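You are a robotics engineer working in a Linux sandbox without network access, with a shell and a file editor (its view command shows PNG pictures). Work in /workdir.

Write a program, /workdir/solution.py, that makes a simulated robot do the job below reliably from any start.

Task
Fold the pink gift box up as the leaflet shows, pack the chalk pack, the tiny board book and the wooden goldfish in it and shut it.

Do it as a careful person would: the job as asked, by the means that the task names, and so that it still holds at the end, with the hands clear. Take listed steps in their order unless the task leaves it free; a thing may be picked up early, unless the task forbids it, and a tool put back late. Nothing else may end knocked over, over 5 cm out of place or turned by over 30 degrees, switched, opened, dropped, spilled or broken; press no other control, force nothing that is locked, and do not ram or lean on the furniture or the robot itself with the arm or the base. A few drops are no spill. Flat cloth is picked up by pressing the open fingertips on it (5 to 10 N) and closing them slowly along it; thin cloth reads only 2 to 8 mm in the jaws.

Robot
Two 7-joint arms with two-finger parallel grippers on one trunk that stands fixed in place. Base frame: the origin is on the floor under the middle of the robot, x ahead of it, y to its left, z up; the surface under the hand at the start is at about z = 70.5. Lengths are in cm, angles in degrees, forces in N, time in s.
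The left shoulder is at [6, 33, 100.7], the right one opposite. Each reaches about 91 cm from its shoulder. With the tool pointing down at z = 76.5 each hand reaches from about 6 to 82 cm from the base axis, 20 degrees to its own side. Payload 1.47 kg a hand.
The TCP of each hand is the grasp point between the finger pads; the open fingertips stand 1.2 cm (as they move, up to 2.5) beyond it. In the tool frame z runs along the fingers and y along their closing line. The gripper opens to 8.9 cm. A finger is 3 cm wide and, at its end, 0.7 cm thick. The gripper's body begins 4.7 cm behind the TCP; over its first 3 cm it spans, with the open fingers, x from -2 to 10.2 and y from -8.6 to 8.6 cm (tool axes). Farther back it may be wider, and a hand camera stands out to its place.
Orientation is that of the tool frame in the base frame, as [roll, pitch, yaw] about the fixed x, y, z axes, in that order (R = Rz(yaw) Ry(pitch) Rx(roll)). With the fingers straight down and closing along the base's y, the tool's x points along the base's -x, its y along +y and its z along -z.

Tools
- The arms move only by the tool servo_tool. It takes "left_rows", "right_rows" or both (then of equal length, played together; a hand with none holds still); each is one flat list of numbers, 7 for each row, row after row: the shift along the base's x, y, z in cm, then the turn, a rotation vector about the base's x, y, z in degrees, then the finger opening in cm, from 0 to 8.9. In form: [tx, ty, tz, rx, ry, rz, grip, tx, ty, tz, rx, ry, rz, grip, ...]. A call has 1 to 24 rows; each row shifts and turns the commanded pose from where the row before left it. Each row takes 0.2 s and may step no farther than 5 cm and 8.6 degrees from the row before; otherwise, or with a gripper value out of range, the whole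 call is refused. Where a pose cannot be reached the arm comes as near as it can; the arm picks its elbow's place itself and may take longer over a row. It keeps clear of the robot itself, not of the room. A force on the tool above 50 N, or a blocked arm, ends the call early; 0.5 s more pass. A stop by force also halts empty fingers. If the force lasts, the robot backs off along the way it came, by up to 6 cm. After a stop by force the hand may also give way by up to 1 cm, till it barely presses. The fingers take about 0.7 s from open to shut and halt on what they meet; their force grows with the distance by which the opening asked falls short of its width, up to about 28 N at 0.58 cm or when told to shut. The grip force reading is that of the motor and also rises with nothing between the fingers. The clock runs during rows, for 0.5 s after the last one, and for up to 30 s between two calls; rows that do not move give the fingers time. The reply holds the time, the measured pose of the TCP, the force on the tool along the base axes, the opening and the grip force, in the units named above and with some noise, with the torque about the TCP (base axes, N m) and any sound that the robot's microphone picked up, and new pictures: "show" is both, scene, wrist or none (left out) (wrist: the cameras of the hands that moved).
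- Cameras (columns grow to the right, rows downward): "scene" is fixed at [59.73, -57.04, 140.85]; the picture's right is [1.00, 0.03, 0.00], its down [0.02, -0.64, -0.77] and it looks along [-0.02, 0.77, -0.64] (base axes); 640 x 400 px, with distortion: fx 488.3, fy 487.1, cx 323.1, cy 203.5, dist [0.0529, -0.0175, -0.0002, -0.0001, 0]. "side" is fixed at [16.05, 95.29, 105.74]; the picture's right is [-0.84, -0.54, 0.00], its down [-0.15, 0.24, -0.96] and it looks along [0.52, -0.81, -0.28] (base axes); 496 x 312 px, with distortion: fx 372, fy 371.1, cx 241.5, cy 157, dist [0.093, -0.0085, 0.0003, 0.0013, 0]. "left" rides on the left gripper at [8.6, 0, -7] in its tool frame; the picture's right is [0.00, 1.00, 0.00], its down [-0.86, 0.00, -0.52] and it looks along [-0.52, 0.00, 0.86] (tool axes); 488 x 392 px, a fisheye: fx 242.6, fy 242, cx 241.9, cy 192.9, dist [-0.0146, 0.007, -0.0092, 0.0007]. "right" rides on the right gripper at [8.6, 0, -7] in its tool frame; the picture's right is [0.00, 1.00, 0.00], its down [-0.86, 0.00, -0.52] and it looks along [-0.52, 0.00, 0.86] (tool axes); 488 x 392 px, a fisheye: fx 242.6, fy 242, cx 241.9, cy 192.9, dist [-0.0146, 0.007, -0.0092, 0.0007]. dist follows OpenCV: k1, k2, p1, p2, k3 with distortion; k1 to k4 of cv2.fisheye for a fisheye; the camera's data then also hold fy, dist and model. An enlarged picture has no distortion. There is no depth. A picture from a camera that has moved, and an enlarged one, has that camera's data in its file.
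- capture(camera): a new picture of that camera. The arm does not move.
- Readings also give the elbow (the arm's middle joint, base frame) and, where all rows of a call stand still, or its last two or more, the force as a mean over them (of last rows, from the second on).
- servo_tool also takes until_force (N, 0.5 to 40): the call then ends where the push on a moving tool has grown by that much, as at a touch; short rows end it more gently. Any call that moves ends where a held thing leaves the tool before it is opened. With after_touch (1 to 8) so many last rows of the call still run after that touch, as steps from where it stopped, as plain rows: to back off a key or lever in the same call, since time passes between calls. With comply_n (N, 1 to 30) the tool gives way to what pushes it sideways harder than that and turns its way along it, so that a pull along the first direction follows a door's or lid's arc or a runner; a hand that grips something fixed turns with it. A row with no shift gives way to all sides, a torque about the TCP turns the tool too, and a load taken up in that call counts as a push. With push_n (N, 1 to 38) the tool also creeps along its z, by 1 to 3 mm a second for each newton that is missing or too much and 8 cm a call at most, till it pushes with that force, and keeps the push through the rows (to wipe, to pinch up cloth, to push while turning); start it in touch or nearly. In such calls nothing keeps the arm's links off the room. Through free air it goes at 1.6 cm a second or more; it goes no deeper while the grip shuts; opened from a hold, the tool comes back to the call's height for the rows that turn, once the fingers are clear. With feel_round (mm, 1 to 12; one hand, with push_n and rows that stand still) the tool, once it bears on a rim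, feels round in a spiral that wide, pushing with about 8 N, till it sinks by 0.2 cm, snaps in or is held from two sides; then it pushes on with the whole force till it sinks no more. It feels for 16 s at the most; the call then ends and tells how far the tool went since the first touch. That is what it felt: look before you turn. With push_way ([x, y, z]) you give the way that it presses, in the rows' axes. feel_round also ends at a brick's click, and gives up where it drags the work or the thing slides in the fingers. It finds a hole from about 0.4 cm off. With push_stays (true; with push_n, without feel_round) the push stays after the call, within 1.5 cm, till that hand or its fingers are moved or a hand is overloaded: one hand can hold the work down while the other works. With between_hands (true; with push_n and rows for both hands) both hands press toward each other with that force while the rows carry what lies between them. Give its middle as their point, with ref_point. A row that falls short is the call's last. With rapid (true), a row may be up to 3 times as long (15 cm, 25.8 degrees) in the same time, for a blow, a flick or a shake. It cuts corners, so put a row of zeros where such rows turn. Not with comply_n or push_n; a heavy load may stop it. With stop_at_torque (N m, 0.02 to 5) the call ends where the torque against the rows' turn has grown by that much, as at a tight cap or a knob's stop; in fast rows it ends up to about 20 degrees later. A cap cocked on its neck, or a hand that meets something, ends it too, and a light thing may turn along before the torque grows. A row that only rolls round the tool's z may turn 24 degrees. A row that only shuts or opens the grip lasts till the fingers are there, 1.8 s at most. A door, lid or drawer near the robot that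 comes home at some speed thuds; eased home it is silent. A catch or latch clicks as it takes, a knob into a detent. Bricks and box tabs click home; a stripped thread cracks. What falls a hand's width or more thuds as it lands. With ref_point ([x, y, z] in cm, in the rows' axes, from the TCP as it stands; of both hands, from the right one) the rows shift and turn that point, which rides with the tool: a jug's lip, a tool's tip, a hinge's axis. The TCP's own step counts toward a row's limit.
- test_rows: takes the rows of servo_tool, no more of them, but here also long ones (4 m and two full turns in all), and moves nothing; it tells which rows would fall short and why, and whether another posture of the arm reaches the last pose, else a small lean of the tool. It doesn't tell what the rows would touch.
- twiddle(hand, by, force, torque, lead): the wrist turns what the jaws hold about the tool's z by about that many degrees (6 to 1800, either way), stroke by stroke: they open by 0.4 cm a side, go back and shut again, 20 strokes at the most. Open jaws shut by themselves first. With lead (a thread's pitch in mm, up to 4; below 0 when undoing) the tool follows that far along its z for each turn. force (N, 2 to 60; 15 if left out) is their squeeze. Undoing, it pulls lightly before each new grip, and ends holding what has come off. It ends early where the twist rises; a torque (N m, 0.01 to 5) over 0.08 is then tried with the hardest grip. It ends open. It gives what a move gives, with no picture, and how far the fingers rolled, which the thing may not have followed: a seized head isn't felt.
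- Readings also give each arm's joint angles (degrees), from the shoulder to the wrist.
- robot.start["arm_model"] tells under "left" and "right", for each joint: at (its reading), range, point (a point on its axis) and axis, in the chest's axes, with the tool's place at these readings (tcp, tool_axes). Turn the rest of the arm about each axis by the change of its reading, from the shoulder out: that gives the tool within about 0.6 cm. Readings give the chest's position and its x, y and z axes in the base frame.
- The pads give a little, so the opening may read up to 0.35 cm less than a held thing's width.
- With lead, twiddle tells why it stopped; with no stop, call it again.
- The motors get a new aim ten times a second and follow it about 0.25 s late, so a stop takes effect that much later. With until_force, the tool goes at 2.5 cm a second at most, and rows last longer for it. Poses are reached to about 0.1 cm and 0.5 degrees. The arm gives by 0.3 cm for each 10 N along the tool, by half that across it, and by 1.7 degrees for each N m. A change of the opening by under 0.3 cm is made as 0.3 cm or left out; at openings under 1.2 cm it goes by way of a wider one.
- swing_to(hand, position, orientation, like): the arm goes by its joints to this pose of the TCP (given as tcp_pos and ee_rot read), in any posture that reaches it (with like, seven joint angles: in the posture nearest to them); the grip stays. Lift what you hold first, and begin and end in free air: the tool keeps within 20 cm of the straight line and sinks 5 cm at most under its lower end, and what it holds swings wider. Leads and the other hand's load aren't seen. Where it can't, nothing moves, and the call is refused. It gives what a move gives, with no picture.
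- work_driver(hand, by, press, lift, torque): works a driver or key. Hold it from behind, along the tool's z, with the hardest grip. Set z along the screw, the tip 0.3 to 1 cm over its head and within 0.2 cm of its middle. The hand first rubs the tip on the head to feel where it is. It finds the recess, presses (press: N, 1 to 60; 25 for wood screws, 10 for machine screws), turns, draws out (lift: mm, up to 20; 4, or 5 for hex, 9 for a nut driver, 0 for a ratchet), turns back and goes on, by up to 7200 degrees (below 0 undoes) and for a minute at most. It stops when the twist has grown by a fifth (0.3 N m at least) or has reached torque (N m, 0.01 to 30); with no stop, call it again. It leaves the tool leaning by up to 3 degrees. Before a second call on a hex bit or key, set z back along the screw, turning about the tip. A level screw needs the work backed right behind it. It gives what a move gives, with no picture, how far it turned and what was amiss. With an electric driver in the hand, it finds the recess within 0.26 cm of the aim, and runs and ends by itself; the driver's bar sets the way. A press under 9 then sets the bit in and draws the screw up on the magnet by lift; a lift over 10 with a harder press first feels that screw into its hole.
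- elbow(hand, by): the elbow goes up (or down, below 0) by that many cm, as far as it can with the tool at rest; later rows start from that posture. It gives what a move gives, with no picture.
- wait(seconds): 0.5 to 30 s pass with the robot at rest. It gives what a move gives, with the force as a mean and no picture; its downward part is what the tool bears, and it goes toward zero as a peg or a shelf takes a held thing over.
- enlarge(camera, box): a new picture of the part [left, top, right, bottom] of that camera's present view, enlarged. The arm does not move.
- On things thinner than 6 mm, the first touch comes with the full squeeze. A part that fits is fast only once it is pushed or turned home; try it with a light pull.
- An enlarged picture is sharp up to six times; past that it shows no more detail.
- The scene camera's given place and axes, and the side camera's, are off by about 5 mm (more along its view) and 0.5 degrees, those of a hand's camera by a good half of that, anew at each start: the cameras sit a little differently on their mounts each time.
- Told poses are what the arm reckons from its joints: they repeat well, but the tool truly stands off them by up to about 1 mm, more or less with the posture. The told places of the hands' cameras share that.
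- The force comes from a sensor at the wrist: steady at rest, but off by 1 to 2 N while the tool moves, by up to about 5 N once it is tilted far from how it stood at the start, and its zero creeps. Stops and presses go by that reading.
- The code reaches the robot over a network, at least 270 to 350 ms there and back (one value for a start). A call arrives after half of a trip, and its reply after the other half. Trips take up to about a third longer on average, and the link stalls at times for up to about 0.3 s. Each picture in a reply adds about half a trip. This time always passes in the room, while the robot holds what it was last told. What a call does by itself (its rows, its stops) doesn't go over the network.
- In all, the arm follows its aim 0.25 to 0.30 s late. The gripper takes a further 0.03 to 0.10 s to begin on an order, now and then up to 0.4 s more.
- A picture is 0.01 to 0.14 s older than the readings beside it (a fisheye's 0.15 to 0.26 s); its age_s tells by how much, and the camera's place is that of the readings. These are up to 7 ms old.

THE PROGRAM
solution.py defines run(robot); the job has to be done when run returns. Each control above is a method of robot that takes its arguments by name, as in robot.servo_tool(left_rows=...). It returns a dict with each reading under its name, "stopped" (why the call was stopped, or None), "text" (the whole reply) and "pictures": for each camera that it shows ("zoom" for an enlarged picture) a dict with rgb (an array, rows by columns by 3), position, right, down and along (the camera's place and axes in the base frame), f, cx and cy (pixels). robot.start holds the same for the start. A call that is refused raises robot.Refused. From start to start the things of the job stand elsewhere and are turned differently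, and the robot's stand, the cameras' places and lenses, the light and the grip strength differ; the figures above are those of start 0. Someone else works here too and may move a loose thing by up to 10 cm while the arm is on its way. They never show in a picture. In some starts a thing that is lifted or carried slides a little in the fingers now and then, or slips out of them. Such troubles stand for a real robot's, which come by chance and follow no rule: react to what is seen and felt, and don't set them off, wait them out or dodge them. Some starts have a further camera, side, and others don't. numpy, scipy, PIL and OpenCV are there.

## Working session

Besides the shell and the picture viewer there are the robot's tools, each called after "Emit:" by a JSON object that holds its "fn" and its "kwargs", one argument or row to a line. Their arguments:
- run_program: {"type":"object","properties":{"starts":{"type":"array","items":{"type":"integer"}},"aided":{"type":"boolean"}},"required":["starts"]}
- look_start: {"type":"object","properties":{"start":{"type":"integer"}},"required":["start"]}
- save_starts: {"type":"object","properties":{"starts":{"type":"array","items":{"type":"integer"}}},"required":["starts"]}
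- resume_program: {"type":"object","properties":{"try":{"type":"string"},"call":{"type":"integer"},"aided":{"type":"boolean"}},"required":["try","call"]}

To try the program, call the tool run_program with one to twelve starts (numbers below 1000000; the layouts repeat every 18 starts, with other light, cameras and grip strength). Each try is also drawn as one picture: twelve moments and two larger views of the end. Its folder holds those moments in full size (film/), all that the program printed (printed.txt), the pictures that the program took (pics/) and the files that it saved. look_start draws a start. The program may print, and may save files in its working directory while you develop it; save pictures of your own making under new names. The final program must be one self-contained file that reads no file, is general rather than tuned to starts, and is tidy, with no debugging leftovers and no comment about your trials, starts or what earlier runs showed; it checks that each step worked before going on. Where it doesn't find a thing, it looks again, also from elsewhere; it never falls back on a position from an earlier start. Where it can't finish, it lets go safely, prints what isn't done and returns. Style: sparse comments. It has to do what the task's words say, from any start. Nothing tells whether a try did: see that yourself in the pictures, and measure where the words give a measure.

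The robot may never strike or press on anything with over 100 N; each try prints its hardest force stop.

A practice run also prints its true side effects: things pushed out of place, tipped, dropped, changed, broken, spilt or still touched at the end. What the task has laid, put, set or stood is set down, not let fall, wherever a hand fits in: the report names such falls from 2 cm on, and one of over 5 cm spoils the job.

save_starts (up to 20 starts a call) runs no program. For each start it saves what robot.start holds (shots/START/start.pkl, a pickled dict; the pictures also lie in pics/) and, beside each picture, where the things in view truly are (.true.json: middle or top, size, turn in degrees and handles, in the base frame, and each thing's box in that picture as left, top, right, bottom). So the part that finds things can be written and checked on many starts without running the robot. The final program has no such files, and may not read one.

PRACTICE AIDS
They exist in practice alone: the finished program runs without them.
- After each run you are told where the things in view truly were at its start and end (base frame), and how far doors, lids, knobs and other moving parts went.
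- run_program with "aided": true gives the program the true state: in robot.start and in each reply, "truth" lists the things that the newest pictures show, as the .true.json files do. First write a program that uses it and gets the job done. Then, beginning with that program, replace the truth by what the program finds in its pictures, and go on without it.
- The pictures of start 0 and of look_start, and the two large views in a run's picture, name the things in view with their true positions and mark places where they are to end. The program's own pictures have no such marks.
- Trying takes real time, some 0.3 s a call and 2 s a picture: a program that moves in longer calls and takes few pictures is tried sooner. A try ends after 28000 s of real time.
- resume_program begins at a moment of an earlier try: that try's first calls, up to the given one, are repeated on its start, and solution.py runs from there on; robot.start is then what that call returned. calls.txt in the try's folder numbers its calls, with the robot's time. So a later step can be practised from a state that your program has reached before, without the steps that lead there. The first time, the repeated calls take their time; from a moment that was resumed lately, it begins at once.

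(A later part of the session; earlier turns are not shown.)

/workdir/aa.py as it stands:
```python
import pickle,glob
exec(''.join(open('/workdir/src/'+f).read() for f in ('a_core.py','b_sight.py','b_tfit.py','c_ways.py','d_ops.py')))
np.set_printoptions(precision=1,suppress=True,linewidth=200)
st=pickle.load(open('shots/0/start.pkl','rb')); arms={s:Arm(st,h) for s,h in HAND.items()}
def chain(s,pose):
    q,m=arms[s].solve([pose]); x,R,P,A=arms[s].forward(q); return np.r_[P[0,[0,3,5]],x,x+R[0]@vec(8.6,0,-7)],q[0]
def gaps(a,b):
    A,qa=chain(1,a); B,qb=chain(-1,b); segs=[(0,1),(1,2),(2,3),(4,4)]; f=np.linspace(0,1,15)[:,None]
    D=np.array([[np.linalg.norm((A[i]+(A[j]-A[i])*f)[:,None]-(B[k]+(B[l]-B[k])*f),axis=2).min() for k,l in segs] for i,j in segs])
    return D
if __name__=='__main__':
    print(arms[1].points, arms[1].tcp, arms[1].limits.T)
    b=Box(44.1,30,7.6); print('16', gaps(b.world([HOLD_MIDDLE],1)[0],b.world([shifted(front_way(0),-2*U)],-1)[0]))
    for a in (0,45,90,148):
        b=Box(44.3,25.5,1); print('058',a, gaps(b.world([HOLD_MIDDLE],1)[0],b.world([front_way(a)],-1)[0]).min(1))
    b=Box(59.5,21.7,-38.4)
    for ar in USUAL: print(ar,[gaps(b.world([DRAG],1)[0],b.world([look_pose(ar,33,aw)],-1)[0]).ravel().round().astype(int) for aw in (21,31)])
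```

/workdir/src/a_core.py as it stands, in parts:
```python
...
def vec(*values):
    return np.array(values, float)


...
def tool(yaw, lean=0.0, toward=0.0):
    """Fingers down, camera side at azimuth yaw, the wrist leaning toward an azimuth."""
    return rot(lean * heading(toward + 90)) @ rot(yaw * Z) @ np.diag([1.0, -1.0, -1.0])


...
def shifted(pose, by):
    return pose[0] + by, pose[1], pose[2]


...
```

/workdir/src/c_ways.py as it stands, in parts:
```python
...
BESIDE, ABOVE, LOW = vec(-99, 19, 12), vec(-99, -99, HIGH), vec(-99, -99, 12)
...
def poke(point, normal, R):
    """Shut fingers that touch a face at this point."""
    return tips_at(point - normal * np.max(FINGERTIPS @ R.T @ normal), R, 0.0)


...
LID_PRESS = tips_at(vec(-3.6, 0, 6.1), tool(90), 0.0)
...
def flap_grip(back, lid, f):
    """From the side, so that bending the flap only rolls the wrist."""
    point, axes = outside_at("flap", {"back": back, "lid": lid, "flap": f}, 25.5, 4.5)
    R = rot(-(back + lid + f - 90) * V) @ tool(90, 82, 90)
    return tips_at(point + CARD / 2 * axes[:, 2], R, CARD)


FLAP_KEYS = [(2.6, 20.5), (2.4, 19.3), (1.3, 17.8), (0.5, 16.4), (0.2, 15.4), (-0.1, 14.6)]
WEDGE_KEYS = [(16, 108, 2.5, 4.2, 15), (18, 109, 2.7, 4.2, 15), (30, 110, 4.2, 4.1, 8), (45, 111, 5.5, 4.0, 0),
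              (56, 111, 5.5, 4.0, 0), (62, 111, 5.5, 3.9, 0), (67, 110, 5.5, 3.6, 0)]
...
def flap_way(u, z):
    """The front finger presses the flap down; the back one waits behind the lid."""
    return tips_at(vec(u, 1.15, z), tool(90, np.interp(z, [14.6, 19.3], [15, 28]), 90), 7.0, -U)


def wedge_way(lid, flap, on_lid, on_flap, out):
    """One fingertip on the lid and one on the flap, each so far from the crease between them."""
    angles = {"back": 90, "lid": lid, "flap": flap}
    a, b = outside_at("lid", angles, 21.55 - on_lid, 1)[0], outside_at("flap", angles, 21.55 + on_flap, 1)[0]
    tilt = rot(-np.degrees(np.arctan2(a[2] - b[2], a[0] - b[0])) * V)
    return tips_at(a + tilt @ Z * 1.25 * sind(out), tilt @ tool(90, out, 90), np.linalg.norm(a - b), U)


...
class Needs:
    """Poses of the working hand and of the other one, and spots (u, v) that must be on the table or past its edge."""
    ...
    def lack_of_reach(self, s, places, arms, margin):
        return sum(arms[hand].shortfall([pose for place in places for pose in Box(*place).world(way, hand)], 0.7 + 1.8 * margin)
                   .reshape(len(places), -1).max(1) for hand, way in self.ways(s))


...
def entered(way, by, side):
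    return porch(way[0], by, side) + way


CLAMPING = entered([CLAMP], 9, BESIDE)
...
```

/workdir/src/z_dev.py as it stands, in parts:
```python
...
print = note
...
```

```bash
cd /workdir && cat > r7.py <<'EOF'
from aa import *
import sys
flap=entered([flap_grip(90, 0, 0), flap_grip(90, 0, 92)], 9, BESIDE)
tuck=entered([flap_way(*FLAP_KEYS[0]), flap_way(*FLAP_KEYS[-1]), wedge_way(*WEDGE_KEYS[3]), LID_PRESS], 4.5, ABOVE)
def back(to,v=0,lean=60): return entered([shifted(poke(vec(5.54, v, 4.3), -U, tool(to-85, lean, to)), 2 * U)], 6, BESIDE)
def table(name,work,other,s,x):
    N=Needs(work,other); print(name,'s',s,'x',x)
    for y in (10,16,22,28):
        P=np.array([(x,y,p) for p in range(-60,61,10)]); a=N.lack_of_reach(s,P,arms,1); b=N.lack_of_reach(s,P,arms,0)
        print('  y',y,' '.join('  OK' if i==0 else '  ok' if j==0 else '%4.0f'%j for i,j in zip(a,b)))
print('phi   ',' '.join('%4d'%p for p in range(-60,61,10)))
for x in (54,58):
    table('flap+back55',flap,back(55),-1,x); table('flap+back70',flap,back(70),-1,x); table('flap+clamp',flap,CLAMPING,-1,x)
    table('tuck+back55',tuck,back(55),-1,x); table('tuck+back55',tuck,back(55),1,x); table('tuck+back70',tuck,back(70),1,x)
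EOF
python3 r7.py
```

```text
phi     -60  -50  -40  -30  -20  -10    0   10   20   30   40   50   60
flap+back55 s -1 x 54
  y 10   25   25   20   17   13    9    5   ok   OK    5   11   15   20
  y 16   24   24   21   17   14   10    6    1   OK    6   11   16   21
  y 22   22   23   22   18   15   12    8    4   ok    7   12   17   22
  y 28   22   23   23   19   16   13   10    7    3    8   13   18   23
flap+back70 s -1 x 54
  y 10   23   22   16   13    9    5   ok   OK   OK    5   11   15   20
  y 16   21   22   17   14   10    6    1   OK   OK    6   11   16   21
  y 22   21   21   19   14   11    8    4   OK   ok    7   12   17   22
  y 28   21   21   20   16   13   10    6    1    2    8   13   18   23
flap+clamp s -1 x 54
  y 10    5    3    0   OK   OK   OK   OK   OK   OK    5   11   16   22
  y 16    4    3    1   ok   OK   OK   OK   OK   OK    6   11   16   23
  y 22    4    3    2   ok   OK   OK   OK   OK   ok    7   12   17   22
  y 28    5    4    2    0   OK   OK   OK   OK    2    8   13   18   23
tuck+back55 s -1 x 54
  y 10   26   25   22   17   13    9    5   ok   OK    0    4    6    7
  y 16   24   25   22   18   14   10    6    1    0    4    6    8    9
  y 22   25   25   27   20   16   12   10    6    4    6    8   10   12
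  y 28   29   28   30   27   21   19   16   12    8    9   11   13   14
tuck+back55 s 1 x 54
  y 10    0   ok   OK   OK   OK   ok    5    9   13   18   22   26   32
  y 16   ok   OK   OK   OK   OK    1    7   10   14   19   23   27   32
  y 22   OK   OK   OK   OK   ok    4    8   12   16   20   25   29   33
  y 28   OK   OK   OK   OK    2    7   10   14   18   22   26   31   35
tuck+back70 s 1 x 54
  y 10    0   ok   OK   OK   OK   OK   OK    3    9   13   18   22   28
  y 16   ok   OK   OK   OK   OK   OK   ok    5   10   14   19   23   28
  y 22   OK   OK   OK   OK   OK   OK    3    7   10   15   20   24   29
  y 28   OK   OK   OK   OK   OK    1    6    9   13   17   21   26   30
flap+back55 s -1 x 58
  y 10   29   27   23   20   16   12    8    3    2    9   14   18   23
  y 16   27   27   23   20   17   13    9    5    3    9   14   19   23
  y 22   26   27   24   21   18   15   11    7    4   10   15   20   25
  y 28   25   26   25   22   19   16   13    9    9   11   16   21   26
flap+back70 s -1 x 58
  y 10   26   24   19   16   12    8    3   OK    2    9   14   18   23
  y 16   25   25   20   16   13    9    5   OK    3    9   14   19   23
  y 22   24   25   21   17   14   11    6    1    3   10   15   20   25
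  y 28   24   24   23   18   16   12    9    5    4   11   16   21   26
flap+clamp s -1 x 58
  y 10    8    5   ok   OK   OK   OK   OK   OK    2    9   14   19   25
  y 16    8    6    1   OK   OK   OK   OK   OK    3    9   14   19   25
  y 22    7    7    2   ok   OK   OK   OK   OK    3   10   15   20   25
  y 28    8    7    5   ok   OK   ok   OK   ok    4   11   16   21   26
tuck+back55 s -1 x 58
  y 10   29   28   24   20   16   12    8    3    2    4    6    8   10
  y 16   27   28   25   20   17   13    9    7    4    6    8   10   12
  y 22   31   30   32   25   22   18   15   11    8    9   10   12   14
  y 28   34   33   35   30   26   23   20   16   14   11   13   15   17
tuck+back55 s 1 x 58
  y 10    4    3    0   OK   OK    4    8   12   16   21   25   29   34
  y 16    3    2   ok   OK   ok    5    9   13   17   22   26   30   35
  y 22    2    1   ok   OK    2    7   10   15   18   23   27   32   35
  y 28    2    0   ok    0    5    9   13   16   20   24   29   34   37
tuck+back70 s 1 x 58
  y 10    4    3    0   OK   OK   OK    2    7   12   16   20   25   30
  y 16    3    2   ok   OK   OK   ok    4    8   12   17   21   26   31
  y 22    2    1   ok   OK   OK    2    6   10   13   18   23   27   31
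  y 28    2    0   ok   OK    0    5    9   11   15   19   24   29   33
```

```bash
cd /workdir; ls; wc -l src/*.py; cat src/a_core.py
```

```text
aa.py
aa2.py
aa3.py
aa4.py
build.sh
c1.py
c2.py
c3.py
c4.py
c5.py
chk.py
dev
dry.py
lg
looks.py
mont.py
o1.py
opt.py
pics
r1.py
r2.py
r3.py
r4.py
r5.py
r6.py
r7.py
runs
shots
solution.py
src
src_v1
src_v2
src_v3
start0
sub.py
t1.py
t2.py
tools_geom.py
tools_lay.py
tools_sheet.py
v
ve.py
ve2.py
ve3.py
vlib.py
vo.py
vres.py
vroom.py
  356 src/a_core.py
  168 src/b_sight.py
  151 src/b_tfit.py
  223 src/c_ways.py
  499 src/d_ops.py
  206 src/e_main.py
  127 src/z_dev.py
 1730 total
"""Fold the pink mailer box, pack the three toys from the tray in it and shut it."""
import re

import cv2
import numpy as np
from scipy.spatial.transform import Rotation

TABLE = 70.5
TRAY = 71.1
CARD = 0.28
TOYS = {"chalk pack": (7.5, 4.2, 1.6), "wooden goldfish": (6.7, 3.6, 1.6), "tiny board book": (5.2, 5.2, 1.7)}
HAND = {1: "left", -1: "right"}
U, V, Z = np.eye(3)
FLIP = np.diag([1.0, -1.0, 1.0])


class Failed(Exception):
    pass


# ---------------------------------------------------------------- geometry

def vec(*values):
    return np.array(values, float)


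def unit(v):
    return v / np.linalg.norm(v)


def sind(a):
    return np.sin(np.radians(a))


def cosd(a):
    return np.cos(np.radians(a))


def wrap(a):
    return (a + 180) % 360 - 180


def azimuth(v):
    return np.degrees(np.arctan2(v[1], v[0]))


def heading(a):
    return vec(cosd(a), sind(a), 0)


def rot(v):
    return cv2.Rodrigues(np.radians(np.asarray(v, float)))[0]


def rotvec(R):
    return np.degrees(Rotation.from_matrix(R).as_rotvec())


def span(a, b, step):
    return np.linspace(a, b, int(np.ceil(abs(b - a) / step)) + 1)


def tool(yaw, lean=0.0, toward=0.0):
    """Fingers down, camera side at azimuth yaw, the wrist leaning toward an azimuth."""
    return rot(lean * heading(toward + 90)) @ rot(yaw * Z) @ np.diag([1.0, -1.0, -1.0])


def tilt_of(R):
    size = np.hypot(R[0, 2], R[1, 2])
    return vec(R[1, 2], -R[0, 2], 0) / max(size, 1e-9) * np.degrees(np.arctan2(size, -R[2, 2]))


def yaw_of(R):
    return azimuth((R[0, 0] - R[1, 1], R[1, 0] + R[0, 1]))


def tip_length(grip):
    """How far the fingertips stand beyond the TCP."""
    return np.sqrt(5.5 ** 2 - (grip / 2 - 0.9) ** 2) - 2.99


def tips_at(point, R, grip, pad=None):
    """The pose with the fingertips at a point: their middle, or the pad on the side `pad`."""
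    side = 0 if pad is None else np.sign(R[:, 1] @ pad) * grip / 2
    return point - R @ vec(0, side, tip_length(grip)), R, grip


def tips_of(pose):
    return pose[0] + pose[1][:, 2] * tip_length(pose[2])


def opened(pose, grip):
    return pose[0], pose[1], grip


def shifted(pose, by):
    return pose[0] + by, pose[1], pose[2]


def backed(pose, by):
    return shifted(pose, -by * pose[1][:, 2])


# ---------------------------------------------------------------- the blank

def _both(half):
    return half + [(u, -v) for u, v in reversed(half) if v]


def _panels():
    """name: (parent, point on the crease, crease axis, outline); u runs to the lid, v to the left."""
    notch = [(-11.15 + 1.05 * cosd(a), 1.05 * sind(a)) for a in (90, 60, 30, 0)]
    corner = [(24.65 + 2.1 * sind(a), 5.1 + 2.1 * cosd(a)) for a in (0, 22.5, 45, 67.5, 90)]
    ear = [(5.68, 8.5), (5.68, 13.0), (6.1, 13.42), (9.38, 13.42), (10.73, 10.95), (10.93, 8.5)]
    inner = [(-5.15, 15.31), (-4.85, 20.82), (-3.85, 20.82), (-3.65, 21.1), (-2.05, 21.1), (-1.85, 20.82)]
    panels = {
        "floor": (None, None, None, _both([(-5.4, 8.83), (5.4, 8.83)])),
        "front": ("floor", -5.4 * U, V, _both([(-5.4, 8.5), (-11.15, 8.5)] + notch)),
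        "back": ("floor", 5.4 * U, -V, _both([(5.4, 8.5), (11.2, 8.5)])),
        "lid": ("back", 11.2 * U, -V, _both([(11.2, 7.82), (21.55, 7.82)])),
        "flap": ("lid", 21.55 * U, -V, _both([(21.55, 7.2)] + corner)),
    }
    for s, name in HAND.items():
        for part, parent, crease, outline in (
                ("front ear", "front", 8.5, [(-u, v) for u, v in ear]),
                ("back ear", "back", 8.5, ear),
                ("wing", "lid", 7.82, [(11.35, 7.82), (11.6, 8.8), (12.3, 9.85), (13.9, 11.35), (15.9, 12.55),
                                       (19.38, 12.55), (20.97, 7.82)]),
                ("outer", "floor", 8.83, [(-5.53, 8.83), (-5.53, 14.65), (5.53, 14.65), (5.53, 8.83)]),
                ("top", name + " outer", 14.65, [(-5.15, 14.65), (-5.15, 15.31), (5.15, 15.31), (5.15, 14.65)]),
                ("inner", name + " top", 15.31, inner + [(-u, v) for u, v in inner[::-1]])):
            panels[name + " " + part] = (parent, s * crease * V, s * U, [(u, s * v) for u, v in outline])
    return panels


def _rim(outline, step):
    corners = np.c_[outline, np.zeros(len(outline))]
    return np.concatenate([np.linspace(a, b, int(np.linalg.norm(b - a) / step) + 1, endpoint=False)
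                           for a, b in zip(corners, np.roll(corners, -1, 0))])


PANELS = _panels()
RIMS = {name: _rim(panel[3], 2.0) for name, panel in PANELS.items()}


def panel_frames(angles):
    """For each panel, the turn and shift that take the flat blank's (u, v, 0) to its middle plane in the box frame."""
    frames = {}
    for name, (parent, point, axis, _) in PANELS.items():
        R, t = frames[name] = frames.get(parent, (np.eye(3), CARD / 2 * Z))
        if angles.get(name):
            Q = rot(axis * angles[name])
            frames[name] = R @ Q, t + R @ (point - Q @ point)
    return frames


def outside_at(name, angles, u, v):
    """A point on a panel's outer face, and the panel's axes."""
    R, t = panel_frames(angles)[name]
    return t + R @ vec(u, v, -CARD / 2), R


class Box:
    def __init__(self, x, y, yaw, angles=()):
        self.place = vec(x, y, yaw)
        self.angles = dict.fromkeys(PANELS, 0.0) | dict(angles)

    @property
    def centre(self):
        return vec(*self.place[:2], TABLE)

    @property
    def axes(self):
        return rot(self.place[2] * Z)

    def point(self, p):
        return self.centre + np.asarray(p) @ self.axes.T

    def local(self, points):
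        return (points - self.centre) @ self.axes

    def outline(self):
        """Points along the edges of all panels, in the box frame."""
        return np.concatenate([t + RIMS[name] @ R.T for name, (R, t) in panel_frames(self.angles).items()])

    def world(self, way, side=1):
        """Poses planned in the box frame for its left side, in the base frame for the given side."""
        M = np.eye(3) if side > 0 else FLIP
        return [(self.point(M @ p), self.axes @ M @ R @ M, g) for p, R, g in way]


# ---------------------------------------------------------------- the arms

class Arm:
    def __init__(self, start, name):
        model, chest = start["arm_model"][name], vec(*start["chest position"])
        self.sign = 1 if name == "right" else -1
        self.at, self.limits = np.array(model["at"]), np.array(model["range"])
        self.points = np.array(model["point"]) + chest
        self.axes = np.array([unit(vec(*a)) for a in model["axis"]])
        self.tcp = np.array(model["tcp"]) + chest
        self.R = Rotation.from_matrix(np.array(model["tool_axes"]).T).as_matrix()
        self.shoulder = self.points[0]

    def twist(self, p, R):
        """The camera side's azimuth, counted from the direction in which the arm stretches."""
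        return wrap(yaw_of(R) - azimuth(p - self.shoulder))

    def forward(self, q):
        R, t, points, axes = np.tile(np.eye(3), (len(q), 1, 1)), np.zeros((len(q), 3)), [], []
        for p, a, turn in zip(self.points, self.axes, np.radians(q - self.at).T):
            points.append(R @ p + t)
            axes.append(R @ a)
            R = R @ Rotation.from_rotvec(np.outer(turn, a)).as_matrix()
            t = points[-1] - R @ p
        return R @ self.tcp + t, R @ self.R, np.stack(points, 1), np.stack(axes, 1)

    def solve(self, poses, spare=1.0):
        """Elbow-up joint angles for each pose, kept `spare` from their limits, and by how much they miss it."""
        p, R = np.array([pose[0] for pose in poses]), np.array([pose[1] for pose in poses])
        q = np.array([(self.sign * azimuth(a - self.shoulder), 25, 0, 100, 0, 50, -self.sign * self.twist(a, b))
                      for a, b in zip(p, R)])
        low, high = self.limits.T + [[spare], [-spare]]
        free = np.ones((len(q), 1, 7))
        for i in range(24):
            x, Q, points, axes = self.forward(q)
            miss = np.c_[(p - x) / 30, Rotation.from_matrix(R @ Q.mT).as_rotvec()][..., None]
            J = np.concatenate([np.cross(axes, x[:, None] - points) / 30, axes], 2).mT * free
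            ease = -np.radians(q * [0, 0, 0.5 * (i < 12), 0, 0, 0, 0])[..., None]
            damping = (1e-4 + 0.02 * miss.mT @ miss) * np.eye(6)
            step = np.degrees(J.mT @ np.linalg.solve(J @ J.mT + damping, miss - J @ ease) + ease)[..., 0]
            step /= np.maximum(1, np.abs(step).max(1, keepdims=True) / 20)
            q = np.clip(q + step, low, high)
            free = ((low < q) & (q < high) | (i < 12))[:, None]
        return q, 30 * np.linalg.norm(miss[..., 0], axis=1)

    def shortfall(self, poses, margin=1.0):
        """Zero for each pose that the arm reaches with `margin` cm and some degrees in each joint to spare."""
        farther = [(p + margin * unit(p - 15 * R[:, 2] - self.shoulder), R) for p, R, _ in poses]
        wound = np.abs([self.twist(p, R) for p, R in farther]) - 168 + 4 * margin
        return np.maximum(self.solve(farther, 1 + 3 * margin)[1] - 0.1, 0) + np.maximum(wound, 0) / 5


class Robot:
    """Collects the hands' ways, as lists of (TCP, axes, opening), and plays them in as few calls as it can."""

    def __init__(self, robot):
        self.api, self.reading = robot, robot.start
        self.arms = {s: Arm(robot.start, name) for s, name in HAND.items()}
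        self.queue = {s: [] for s in HAND}
        self.sent = {s: self.measured(s) for s in HAND}
        self.carrying = False

    def call(self, control, **arguments):
        self.reading = getattr(self.api, control)(**arguments)
        return self.reading

    def measured(self, s):
        r, name = self.reading, HAND[s]
        R = Rotation.from_euler("xyz", r[name + "_ee_rot"], degrees=True).as_matrix()
        return vec(*r[name + "_tcp_pos"]), R, float(np.clip(r[name + "_grip_width"], 0, 8.9))

    def aim(self, s):
        return self.queue[s][-1] if self.queue[s] else self.sent[s]

    def pose(self, s):
        self.play()
        return self.measured(s)

    def force(self, s):
        self.play()
        return vec(*self.reading.get(HAND[s] + "_mean force", self.reading[HAND[s] + "_wrist_force"]))

    def move(self, s, way, step=3.0, turn=7.0, rest=0, together=False, **options):
        """A move with options of the servo tool is played at once; it returns whether until_force ended it."""
        if options or self.queue[-s] and not together:
            self.play()
        for p1, R1, g1 in way:
            p, R, g = self.aim(s)
            spin = rotvec(R1 @ R.T)
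            n = max(1, int(np.ceil(max(np.linalg.norm(p1 - p) / step, np.linalg.norm(spin) / turn) - 1e-6)))
            self.queue[s] += [(p + (p1 - p) * f, rot(spin * f) @ R, g + (g1 - g) * f) for f in np.arange(1, n + 1) / n]
        self.queue[s] += [self.aim(s)] * rest
        return bool(options) and self.play(**options)

    def play(self, show="none", **options):
        count = max(map(len, self.queue.values()))
        ways = {s: way + way[-1:] * (count - len(way)) for s, way in self.queue.items() if way}
        self.queue, first = {s: [] for s in HAND}, 0
        while first < count:
            last, rows = min(count, first + 24), {}
            for s, way in ways.items():
                steps = [[*(b[0] - a[0]), *rotvec(b[1] @ a[1].T), b[2]] for a, b in zip([self.sent[s]] + way[first:], way[first:last])]
                rows[HAND[s] + "_rows"] = np.ravel(steps).round(5).tolist()
            reply = self.call("servo_tool", **rows, **options, **({"show": show} if last == count and show != "none" else {}))
            why = reply["stopped"] or ""
            for s, way in ways.items():
                missed = "out of reach" in reply["text"] and np.linalg.norm(self.measured(s)[0] - way[last - 1][0]) > 1.2
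                self.sent[s] = opened(self.measured(s), way[last - 1][2]) if why else way[last - 1]
                if missed and not why:
                    raise Failed("the %s hand can't reach" % HAND[s])
            if "left the tool" in why and not self.carrying:
                row = int(re.search(r"row (\d+)", why + " row 24").group(1))
                for s, way in ways.items():
                    self.move(s, way[min(first + row, last) - 1:], 4.5, 8.4, together=True)
                return self.play(show, **options)
            if why and "until_force" in options and not re.search("limit|blocked|left the tool", why):
                return True
            if why:
                raise Failed(why.split(" (the readings")[0])
            first = last
        return False

    def stay(self, s, rows, **options):
        return self.move(s, [], rest=rows, **options)

    def grip(self, s, opening, step=9.0):
        self.move(s, [opened(self.aim(s), g) for g in span(self.aim(s)[2], opening, step)[1:]], rest=2)

    def wait(self, seconds):
        self.play()
        self.call("wait", seconds=seconds)

    def settle(self, *hands, show="none"):
        """In free air a hand is where it is told to be, whatever a push or a stop has added to its aim."""
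        for s in hands:
            self.stay(s, 2, together=True)
        self.play(show)
        self.sent.update({s: opened(self.measured(s), self.sent[s][2]) for s in hands})

    def straighten(self, s):
        """Takes the arm back to its elbow-up posture if it has wandered off; only well clear of things."""
        p, R, _ = self.pose(s)
        natural, miss = self.arms[s].solve([(p, R)])
        if miss[0] < 0.1 and np.abs(natural[0] - self.reading[HAND[s] + "_joint angles"]).max() > 35:
            try:
                self.call("swing_to", hand=HAND[s], position=p.tolist(), like=natural[0].tolist(),
                          orientation=Rotation.from_matrix(R).as_euler("xyz", degrees=True).tolist())
            except self.api.Refused:
                return
            self.settle(s)

    def glide(self, s, pose, together=False):
        """A move in free air: it rises early, sinks late and turns the wrist the way round in which it has room."""
        arm, ends = self.arms[s], (self.aim(s), pose)
        (a, b), (tilt0, tilt1) = map(tips_of, ends), (tilt_of(end[1]) for end in ends)
        twist0, twist1 = (arm.twist(tips_of(end), end[1]) for end in ends)
        corner = vec(*min(a, b, key=lambda point: point[2])[:2], max(a[2], b[2]))
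        length = 2 * max(np.linalg.norm(corner - a), np.linalg.norm(corner - b))
        sweep = twist1 - twist0 + azimuth(b - arm.shoulder) - azimuth(a - arm.shoulder)
        n, way = int(max(length / 4.6, np.hypot(np.linalg.norm(tilt1 - tilt0), sweep) / 7.3)) + 1, []
        for f in np.arange(1, n + 1) / n:
            point = (1 - f) ** 2 * a + 2 * f * (1 - f) * corner + f ** 2 * b
            yaw = azimuth(point - arm.shoulder) + twist0 + (twist1 - twist0) * f
            way.append(tips_at(point, rot(tilt0 + (tilt1 - tilt0) * f) @ tool(yaw), ends[0][2] + (pose[2] - ends[0][2]) * f))
        self.move(s, way, step=4.95, turn=8.55, together=together)
```

```bash
cd /workdir; cat src/b_sight.py
```

```text
# ---------------------------------------------------------------- pictures

CELL = 0.25
CORNER = vec(25, -55)
GROUND = np.stack(np.meshgrid(np.arange(25, 105, CELL), np.arange(-55, 75, CELL), [0.0], indexing="ij"), -1)[:, :, 0]


def sample(image, pixels):
    flat = pixels.reshape(-1, pixels.shape[-2], 2).astype(np.float32)
    return cv2.remap(image, flat[..., 0], flat[..., 1], cv2.INTER_LINEAR).reshape(pixels.shape[:-1] + image.shape[2:])


def pinkness(rgb):
    r, g, b = np.moveaxis(np.log(rgb + 3), -1, 0)
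    return r + b - 2 * g


class View:
    """A hand camera's picture; `mount` is the shift and turn by which that camera is off its told place."""

    def __init__(self, picture, mount, other_hand):
        self.picture, self.mount, self.other_hand = picture, mount, other_hand
        self.rgb = cv2.GaussianBlur(picture["rgb"].astype(np.float32), (0, 0), 0.7)
        self.axes = Rotation.from_matrix(np.array([picture[k] for k in ("right", "down", "along")]).T).as_matrix()
        self.centre, self.focal = vec(picture["cx"], picture["cy"]), vec(picture["f"], picture["fy"])
        rows, columns = np.indices(self.rgb.shape[:2])
        x, y = (columns - self.centre[0]) / self.focal[0], (rows - self.centre[1]) / self.focal[1]
        between_fingers = (np.abs(x) < 0.28) & (y < 0.56)
        self.open = ((np.hypot(x, y) < 0.98) & ((y < 0.11) | between_fingers)).astype(np.float32)

    @property
    def position(self):
        return self.picture["position"] + self.axes @ self.mount[:3]

    def project(self, points):
        local = (points - self.position) @ (self.axes @ rot(self.mount[3:]))
        radius = np.hypot(local[..., 0], local[..., 1]) + 1e-9
        angle = np.arctan2(radius, local[..., 2])
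        bent = np.minimum(angle, 1.2)
        angle = angle * (1 + bent ** 2 * np.polyval(self.picture["dist"][::-1], bent ** 2))
        return self.centre + self.focal * local[..., :2] * (angle / radius)[..., None]

    def from_above(self, height):
        """The picture laid on a level plane, and where it shows that plane."""
        pixels = self.project(GROUND + height * Z)
        return sample(self.rgb, pixels), sample(self.open, pixels) > 0.99


def cells(points):
    index = np.round((points[..., :2] - CORNER) / CELL).astype(int)
    return tuple(np.clip(index[..., i], 0, GROUND.shape[i] - 1) for i in (0, 1))


def stamp(outlines, yaw, radius):
    mask, n = np.zeros((2 * radius + 1,) * 2, np.uint8), radius
    for outline in outlines:
        points = np.asarray(outline) @ rot(yaw * Z)[:2, :2].T / CELL + n
        cv2.fillPoly(mask, [np.round(points[:, ::-1] * 16).astype(np.int32)], 1, shift=4)
    return mask.astype(np.float32)


def match(evidence, outlines, yaws, rim):
    """Where a flat shape lies best: evidence for it inside, against it in a rim all round. Returns x, y, yaw, score."""
    radius = int((max(np.linalg.norm(o, axis=1).max() for o in outlines) + rim) / CELL) + 2
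    padded, best = np.pad(evidence.astype(np.float32), radius), (0, 0, 0, -1)
    for yaw in yaws:
        inside = stamp(outlines, yaw, radius)
        around = cv2.dilate(inside, np.ones((int(2 * rim / CELL) + 1,) * 2)) - inside
        scores = cv2.matchTemplate(padded, (inside / inside.sum() - around / around.sum()) / 2, cv2.TM_CCORR)
        at = np.unravel_index(scores.argmax(), scores.shape)
        if scores[at] > best[3]:
            best = (*GROUND[at][:2], yaw, scores[at])
    return vec(*best)


def rectangle(length, width):
    return np.array([(1, 1), (-1, 1), (-1, -1), (1, -1)]) * (length / 2, width / 2)


TRAY_SHAPE = rectangle(27, 20)


def find_blank(views):
    evidence = np.zeros(GROUND.shape[:2])
    for view in views:
        rgb, seen = view.from_above(TABLE + CARD)
        evidence += seen * np.clip((pinkness(rgb) - 0.08) / 0.1, -1, 1)
    outlines = [panel[3] for panel in PANELS.values()]
    yaw = match(np.clip(evidence, -1, 1), outlines, range(-180, 180, 8), 2.0)[2]
    found = match(np.clip(evidence, -1, 1), outlines, yaw + np.arange(-5, 6), 2.0)
    return found[:3] if found[3] > 0.65 else None


def footprint(outlines, place, rim=0.0):
    mask = np.zeros(GROUND.shape[:2], np.uint8)
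    for outline in outlines:
        points = (np.asarray(outline) @ rot(place[2] * Z)[:2, :2].T + place[:2] - CORNER) / CELL
        cv2.fillPoly(mask, [np.round(points[:, ::-1] * 16).astype(np.int32)], 1, shift=4)
    return distance_to(mask > 0) <= rim


def distance_to(mask):
    return cv2.distanceTransform((~mask).astype(np.uint8), cv2.DIST_L2, 5) * CELL


class Room:
    """The table's near edge, the tray, and how far each spot is from the tray and from other things."""

    def __init__(self, views, place):
        flat = [panel[3] for panel in PANELS.values()]
        blank = footprint(flat, place, 1.5)
        tint, seen = self.off_table_colour(views, footprint(flat, place, 5) & ~blank & (GROUND[..., 0] > place[0] - 4))
        lighter = np.where(seen & ~blank, np.clip(tint[..., 0], 0, 0.25), np.nan)[:, np.abs(GROUND[0, :, 1] - place[1]) < 30]
        rows = np.array([np.median(row[~np.isnan(row)]) if (~np.isnan(row)).sum() > 20 else 0.25 for row in lighter])
        steps = np.convolve(np.pad(rows, 6, "edge"), [-1] * 6 + [0] + [1] * 6, "valid")
        self.edge = GROUND[np.argmax(steps * (GROUND[:, 0, 0] < place[0])), 0, 0]
        table = seen & ~blank & (GROUND[..., 0] > self.edge + 1)
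        odd = np.clip(np.linalg.norm(tint, axis=-1) / 0.06 - 1, -1, 1)
        self.tray = match(table * odd - 0.5 * blank, [TRAY_SHAPE], range(0, 180, 3), 1.5)
        tray = footprint([TRAY_SHAPE], self.tray, 0.3)
        things = table & (np.linalg.norm(tint, axis=-1) > 0.13) & ~footprint([TRAY_SHAPE], self.tray, 2.5)
        self.from_things = distance_to(cv2.morphologyEx(things.astype(np.uint8), cv2.MORPH_OPEN, np.ones((5, 5))) > 0)
        self.from_tray = distance_to(tray) - distance_to(~tray)

    @staticmethod
    def off_table_colour(views, table):
        """Each spot's colour against that of the table, from the view that is nearest to it."""
        total, weight = np.zeros(GROUND.shape[:2] + (2,)), np.zeros(GROUND.shape[:2] + (1,))
        for view in views:
            rgb, seen = view.from_above(TABLE)
            rgb = cv2.GaussianBlur(rgb, (0, 0), 1.2)
            colour = np.stack([pinkness(rgb), np.log((rgb[..., 0] + 3) / (rgb[..., 1] + 3))], -1)
            if (seen & table).sum() > 300:
                nearness = seen[..., None] * (40 / np.linalg.norm(GROUND + TABLE * Z - view.position, axis=-1, keepdims=True)) ** 12
                total += (colour - np.median(colour[seen & table], axis=0)) * nearness
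                weight += nearness
        return total / (weight + 1e-12), weight[..., 0] > 0

    def clearance(self, points):
        """How far points in the base frame are from other things, and the low ones from the tray with its toys."""
        at = cells(points)
        return np.minimum(self.from_things[at] - 1, np.maximum(self.from_tray[at], points[..., 2] - TRAY - 1.7))


def toy_mask(toy, rgb):
    r, g, b = np.moveaxis(np.log(rgb + 3), -1, 0)
    if toy == "chalk pack":
        return (b - r > 0.25) & (b - g > 0.1)
    return (r - g > 0.38) & (g - b > 0.45) if toy == "wooden goldfish" else (g - r > 0.25) & (g - b > 0.2)


def find_toy(toy, view, floor, where):
    """Middle, heading of the long side, length and width of a toy that lies on this floor, within the mask `where`."""
    length, width, height = TOYS[toy]
    rgb, seen = view.from_above(floor + height / 2)
    mask = cv2.morphologyEx((toy_mask(toy, rgb) & seen).astype(np.uint8), cv2.MORPH_CLOSE, np.ones((3, 3)))
    whole, best = distance_to(~seen) > 0.5, (0.55, None)
    for contour in cv2.findContours(mask, cv2.RETR_EXTERNAL, cv2.CHAIN_APPROX_NONE)[0]:
        at = contour[:, 0, 1], contour[:, 0, 0]
        if len(contour) < 30 or not whole[at].all() or where[at].mean() < 0.6:
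            continue
        middle, sides, yaw = cv2.minAreaRect(GROUND[at][:, :2].astype(np.float32))
        misfit = abs(np.log(max(sides) / (length + 0.3))) + abs(np.log(max(min(sides), 0.1) / (width + 0.3)))
        if misfit < best[0]:
            best = (misfit, vec(*middle, yaw + 90 * (sides[1] > sides[0]), max(sides), min(sides)))
    return best[1]
```

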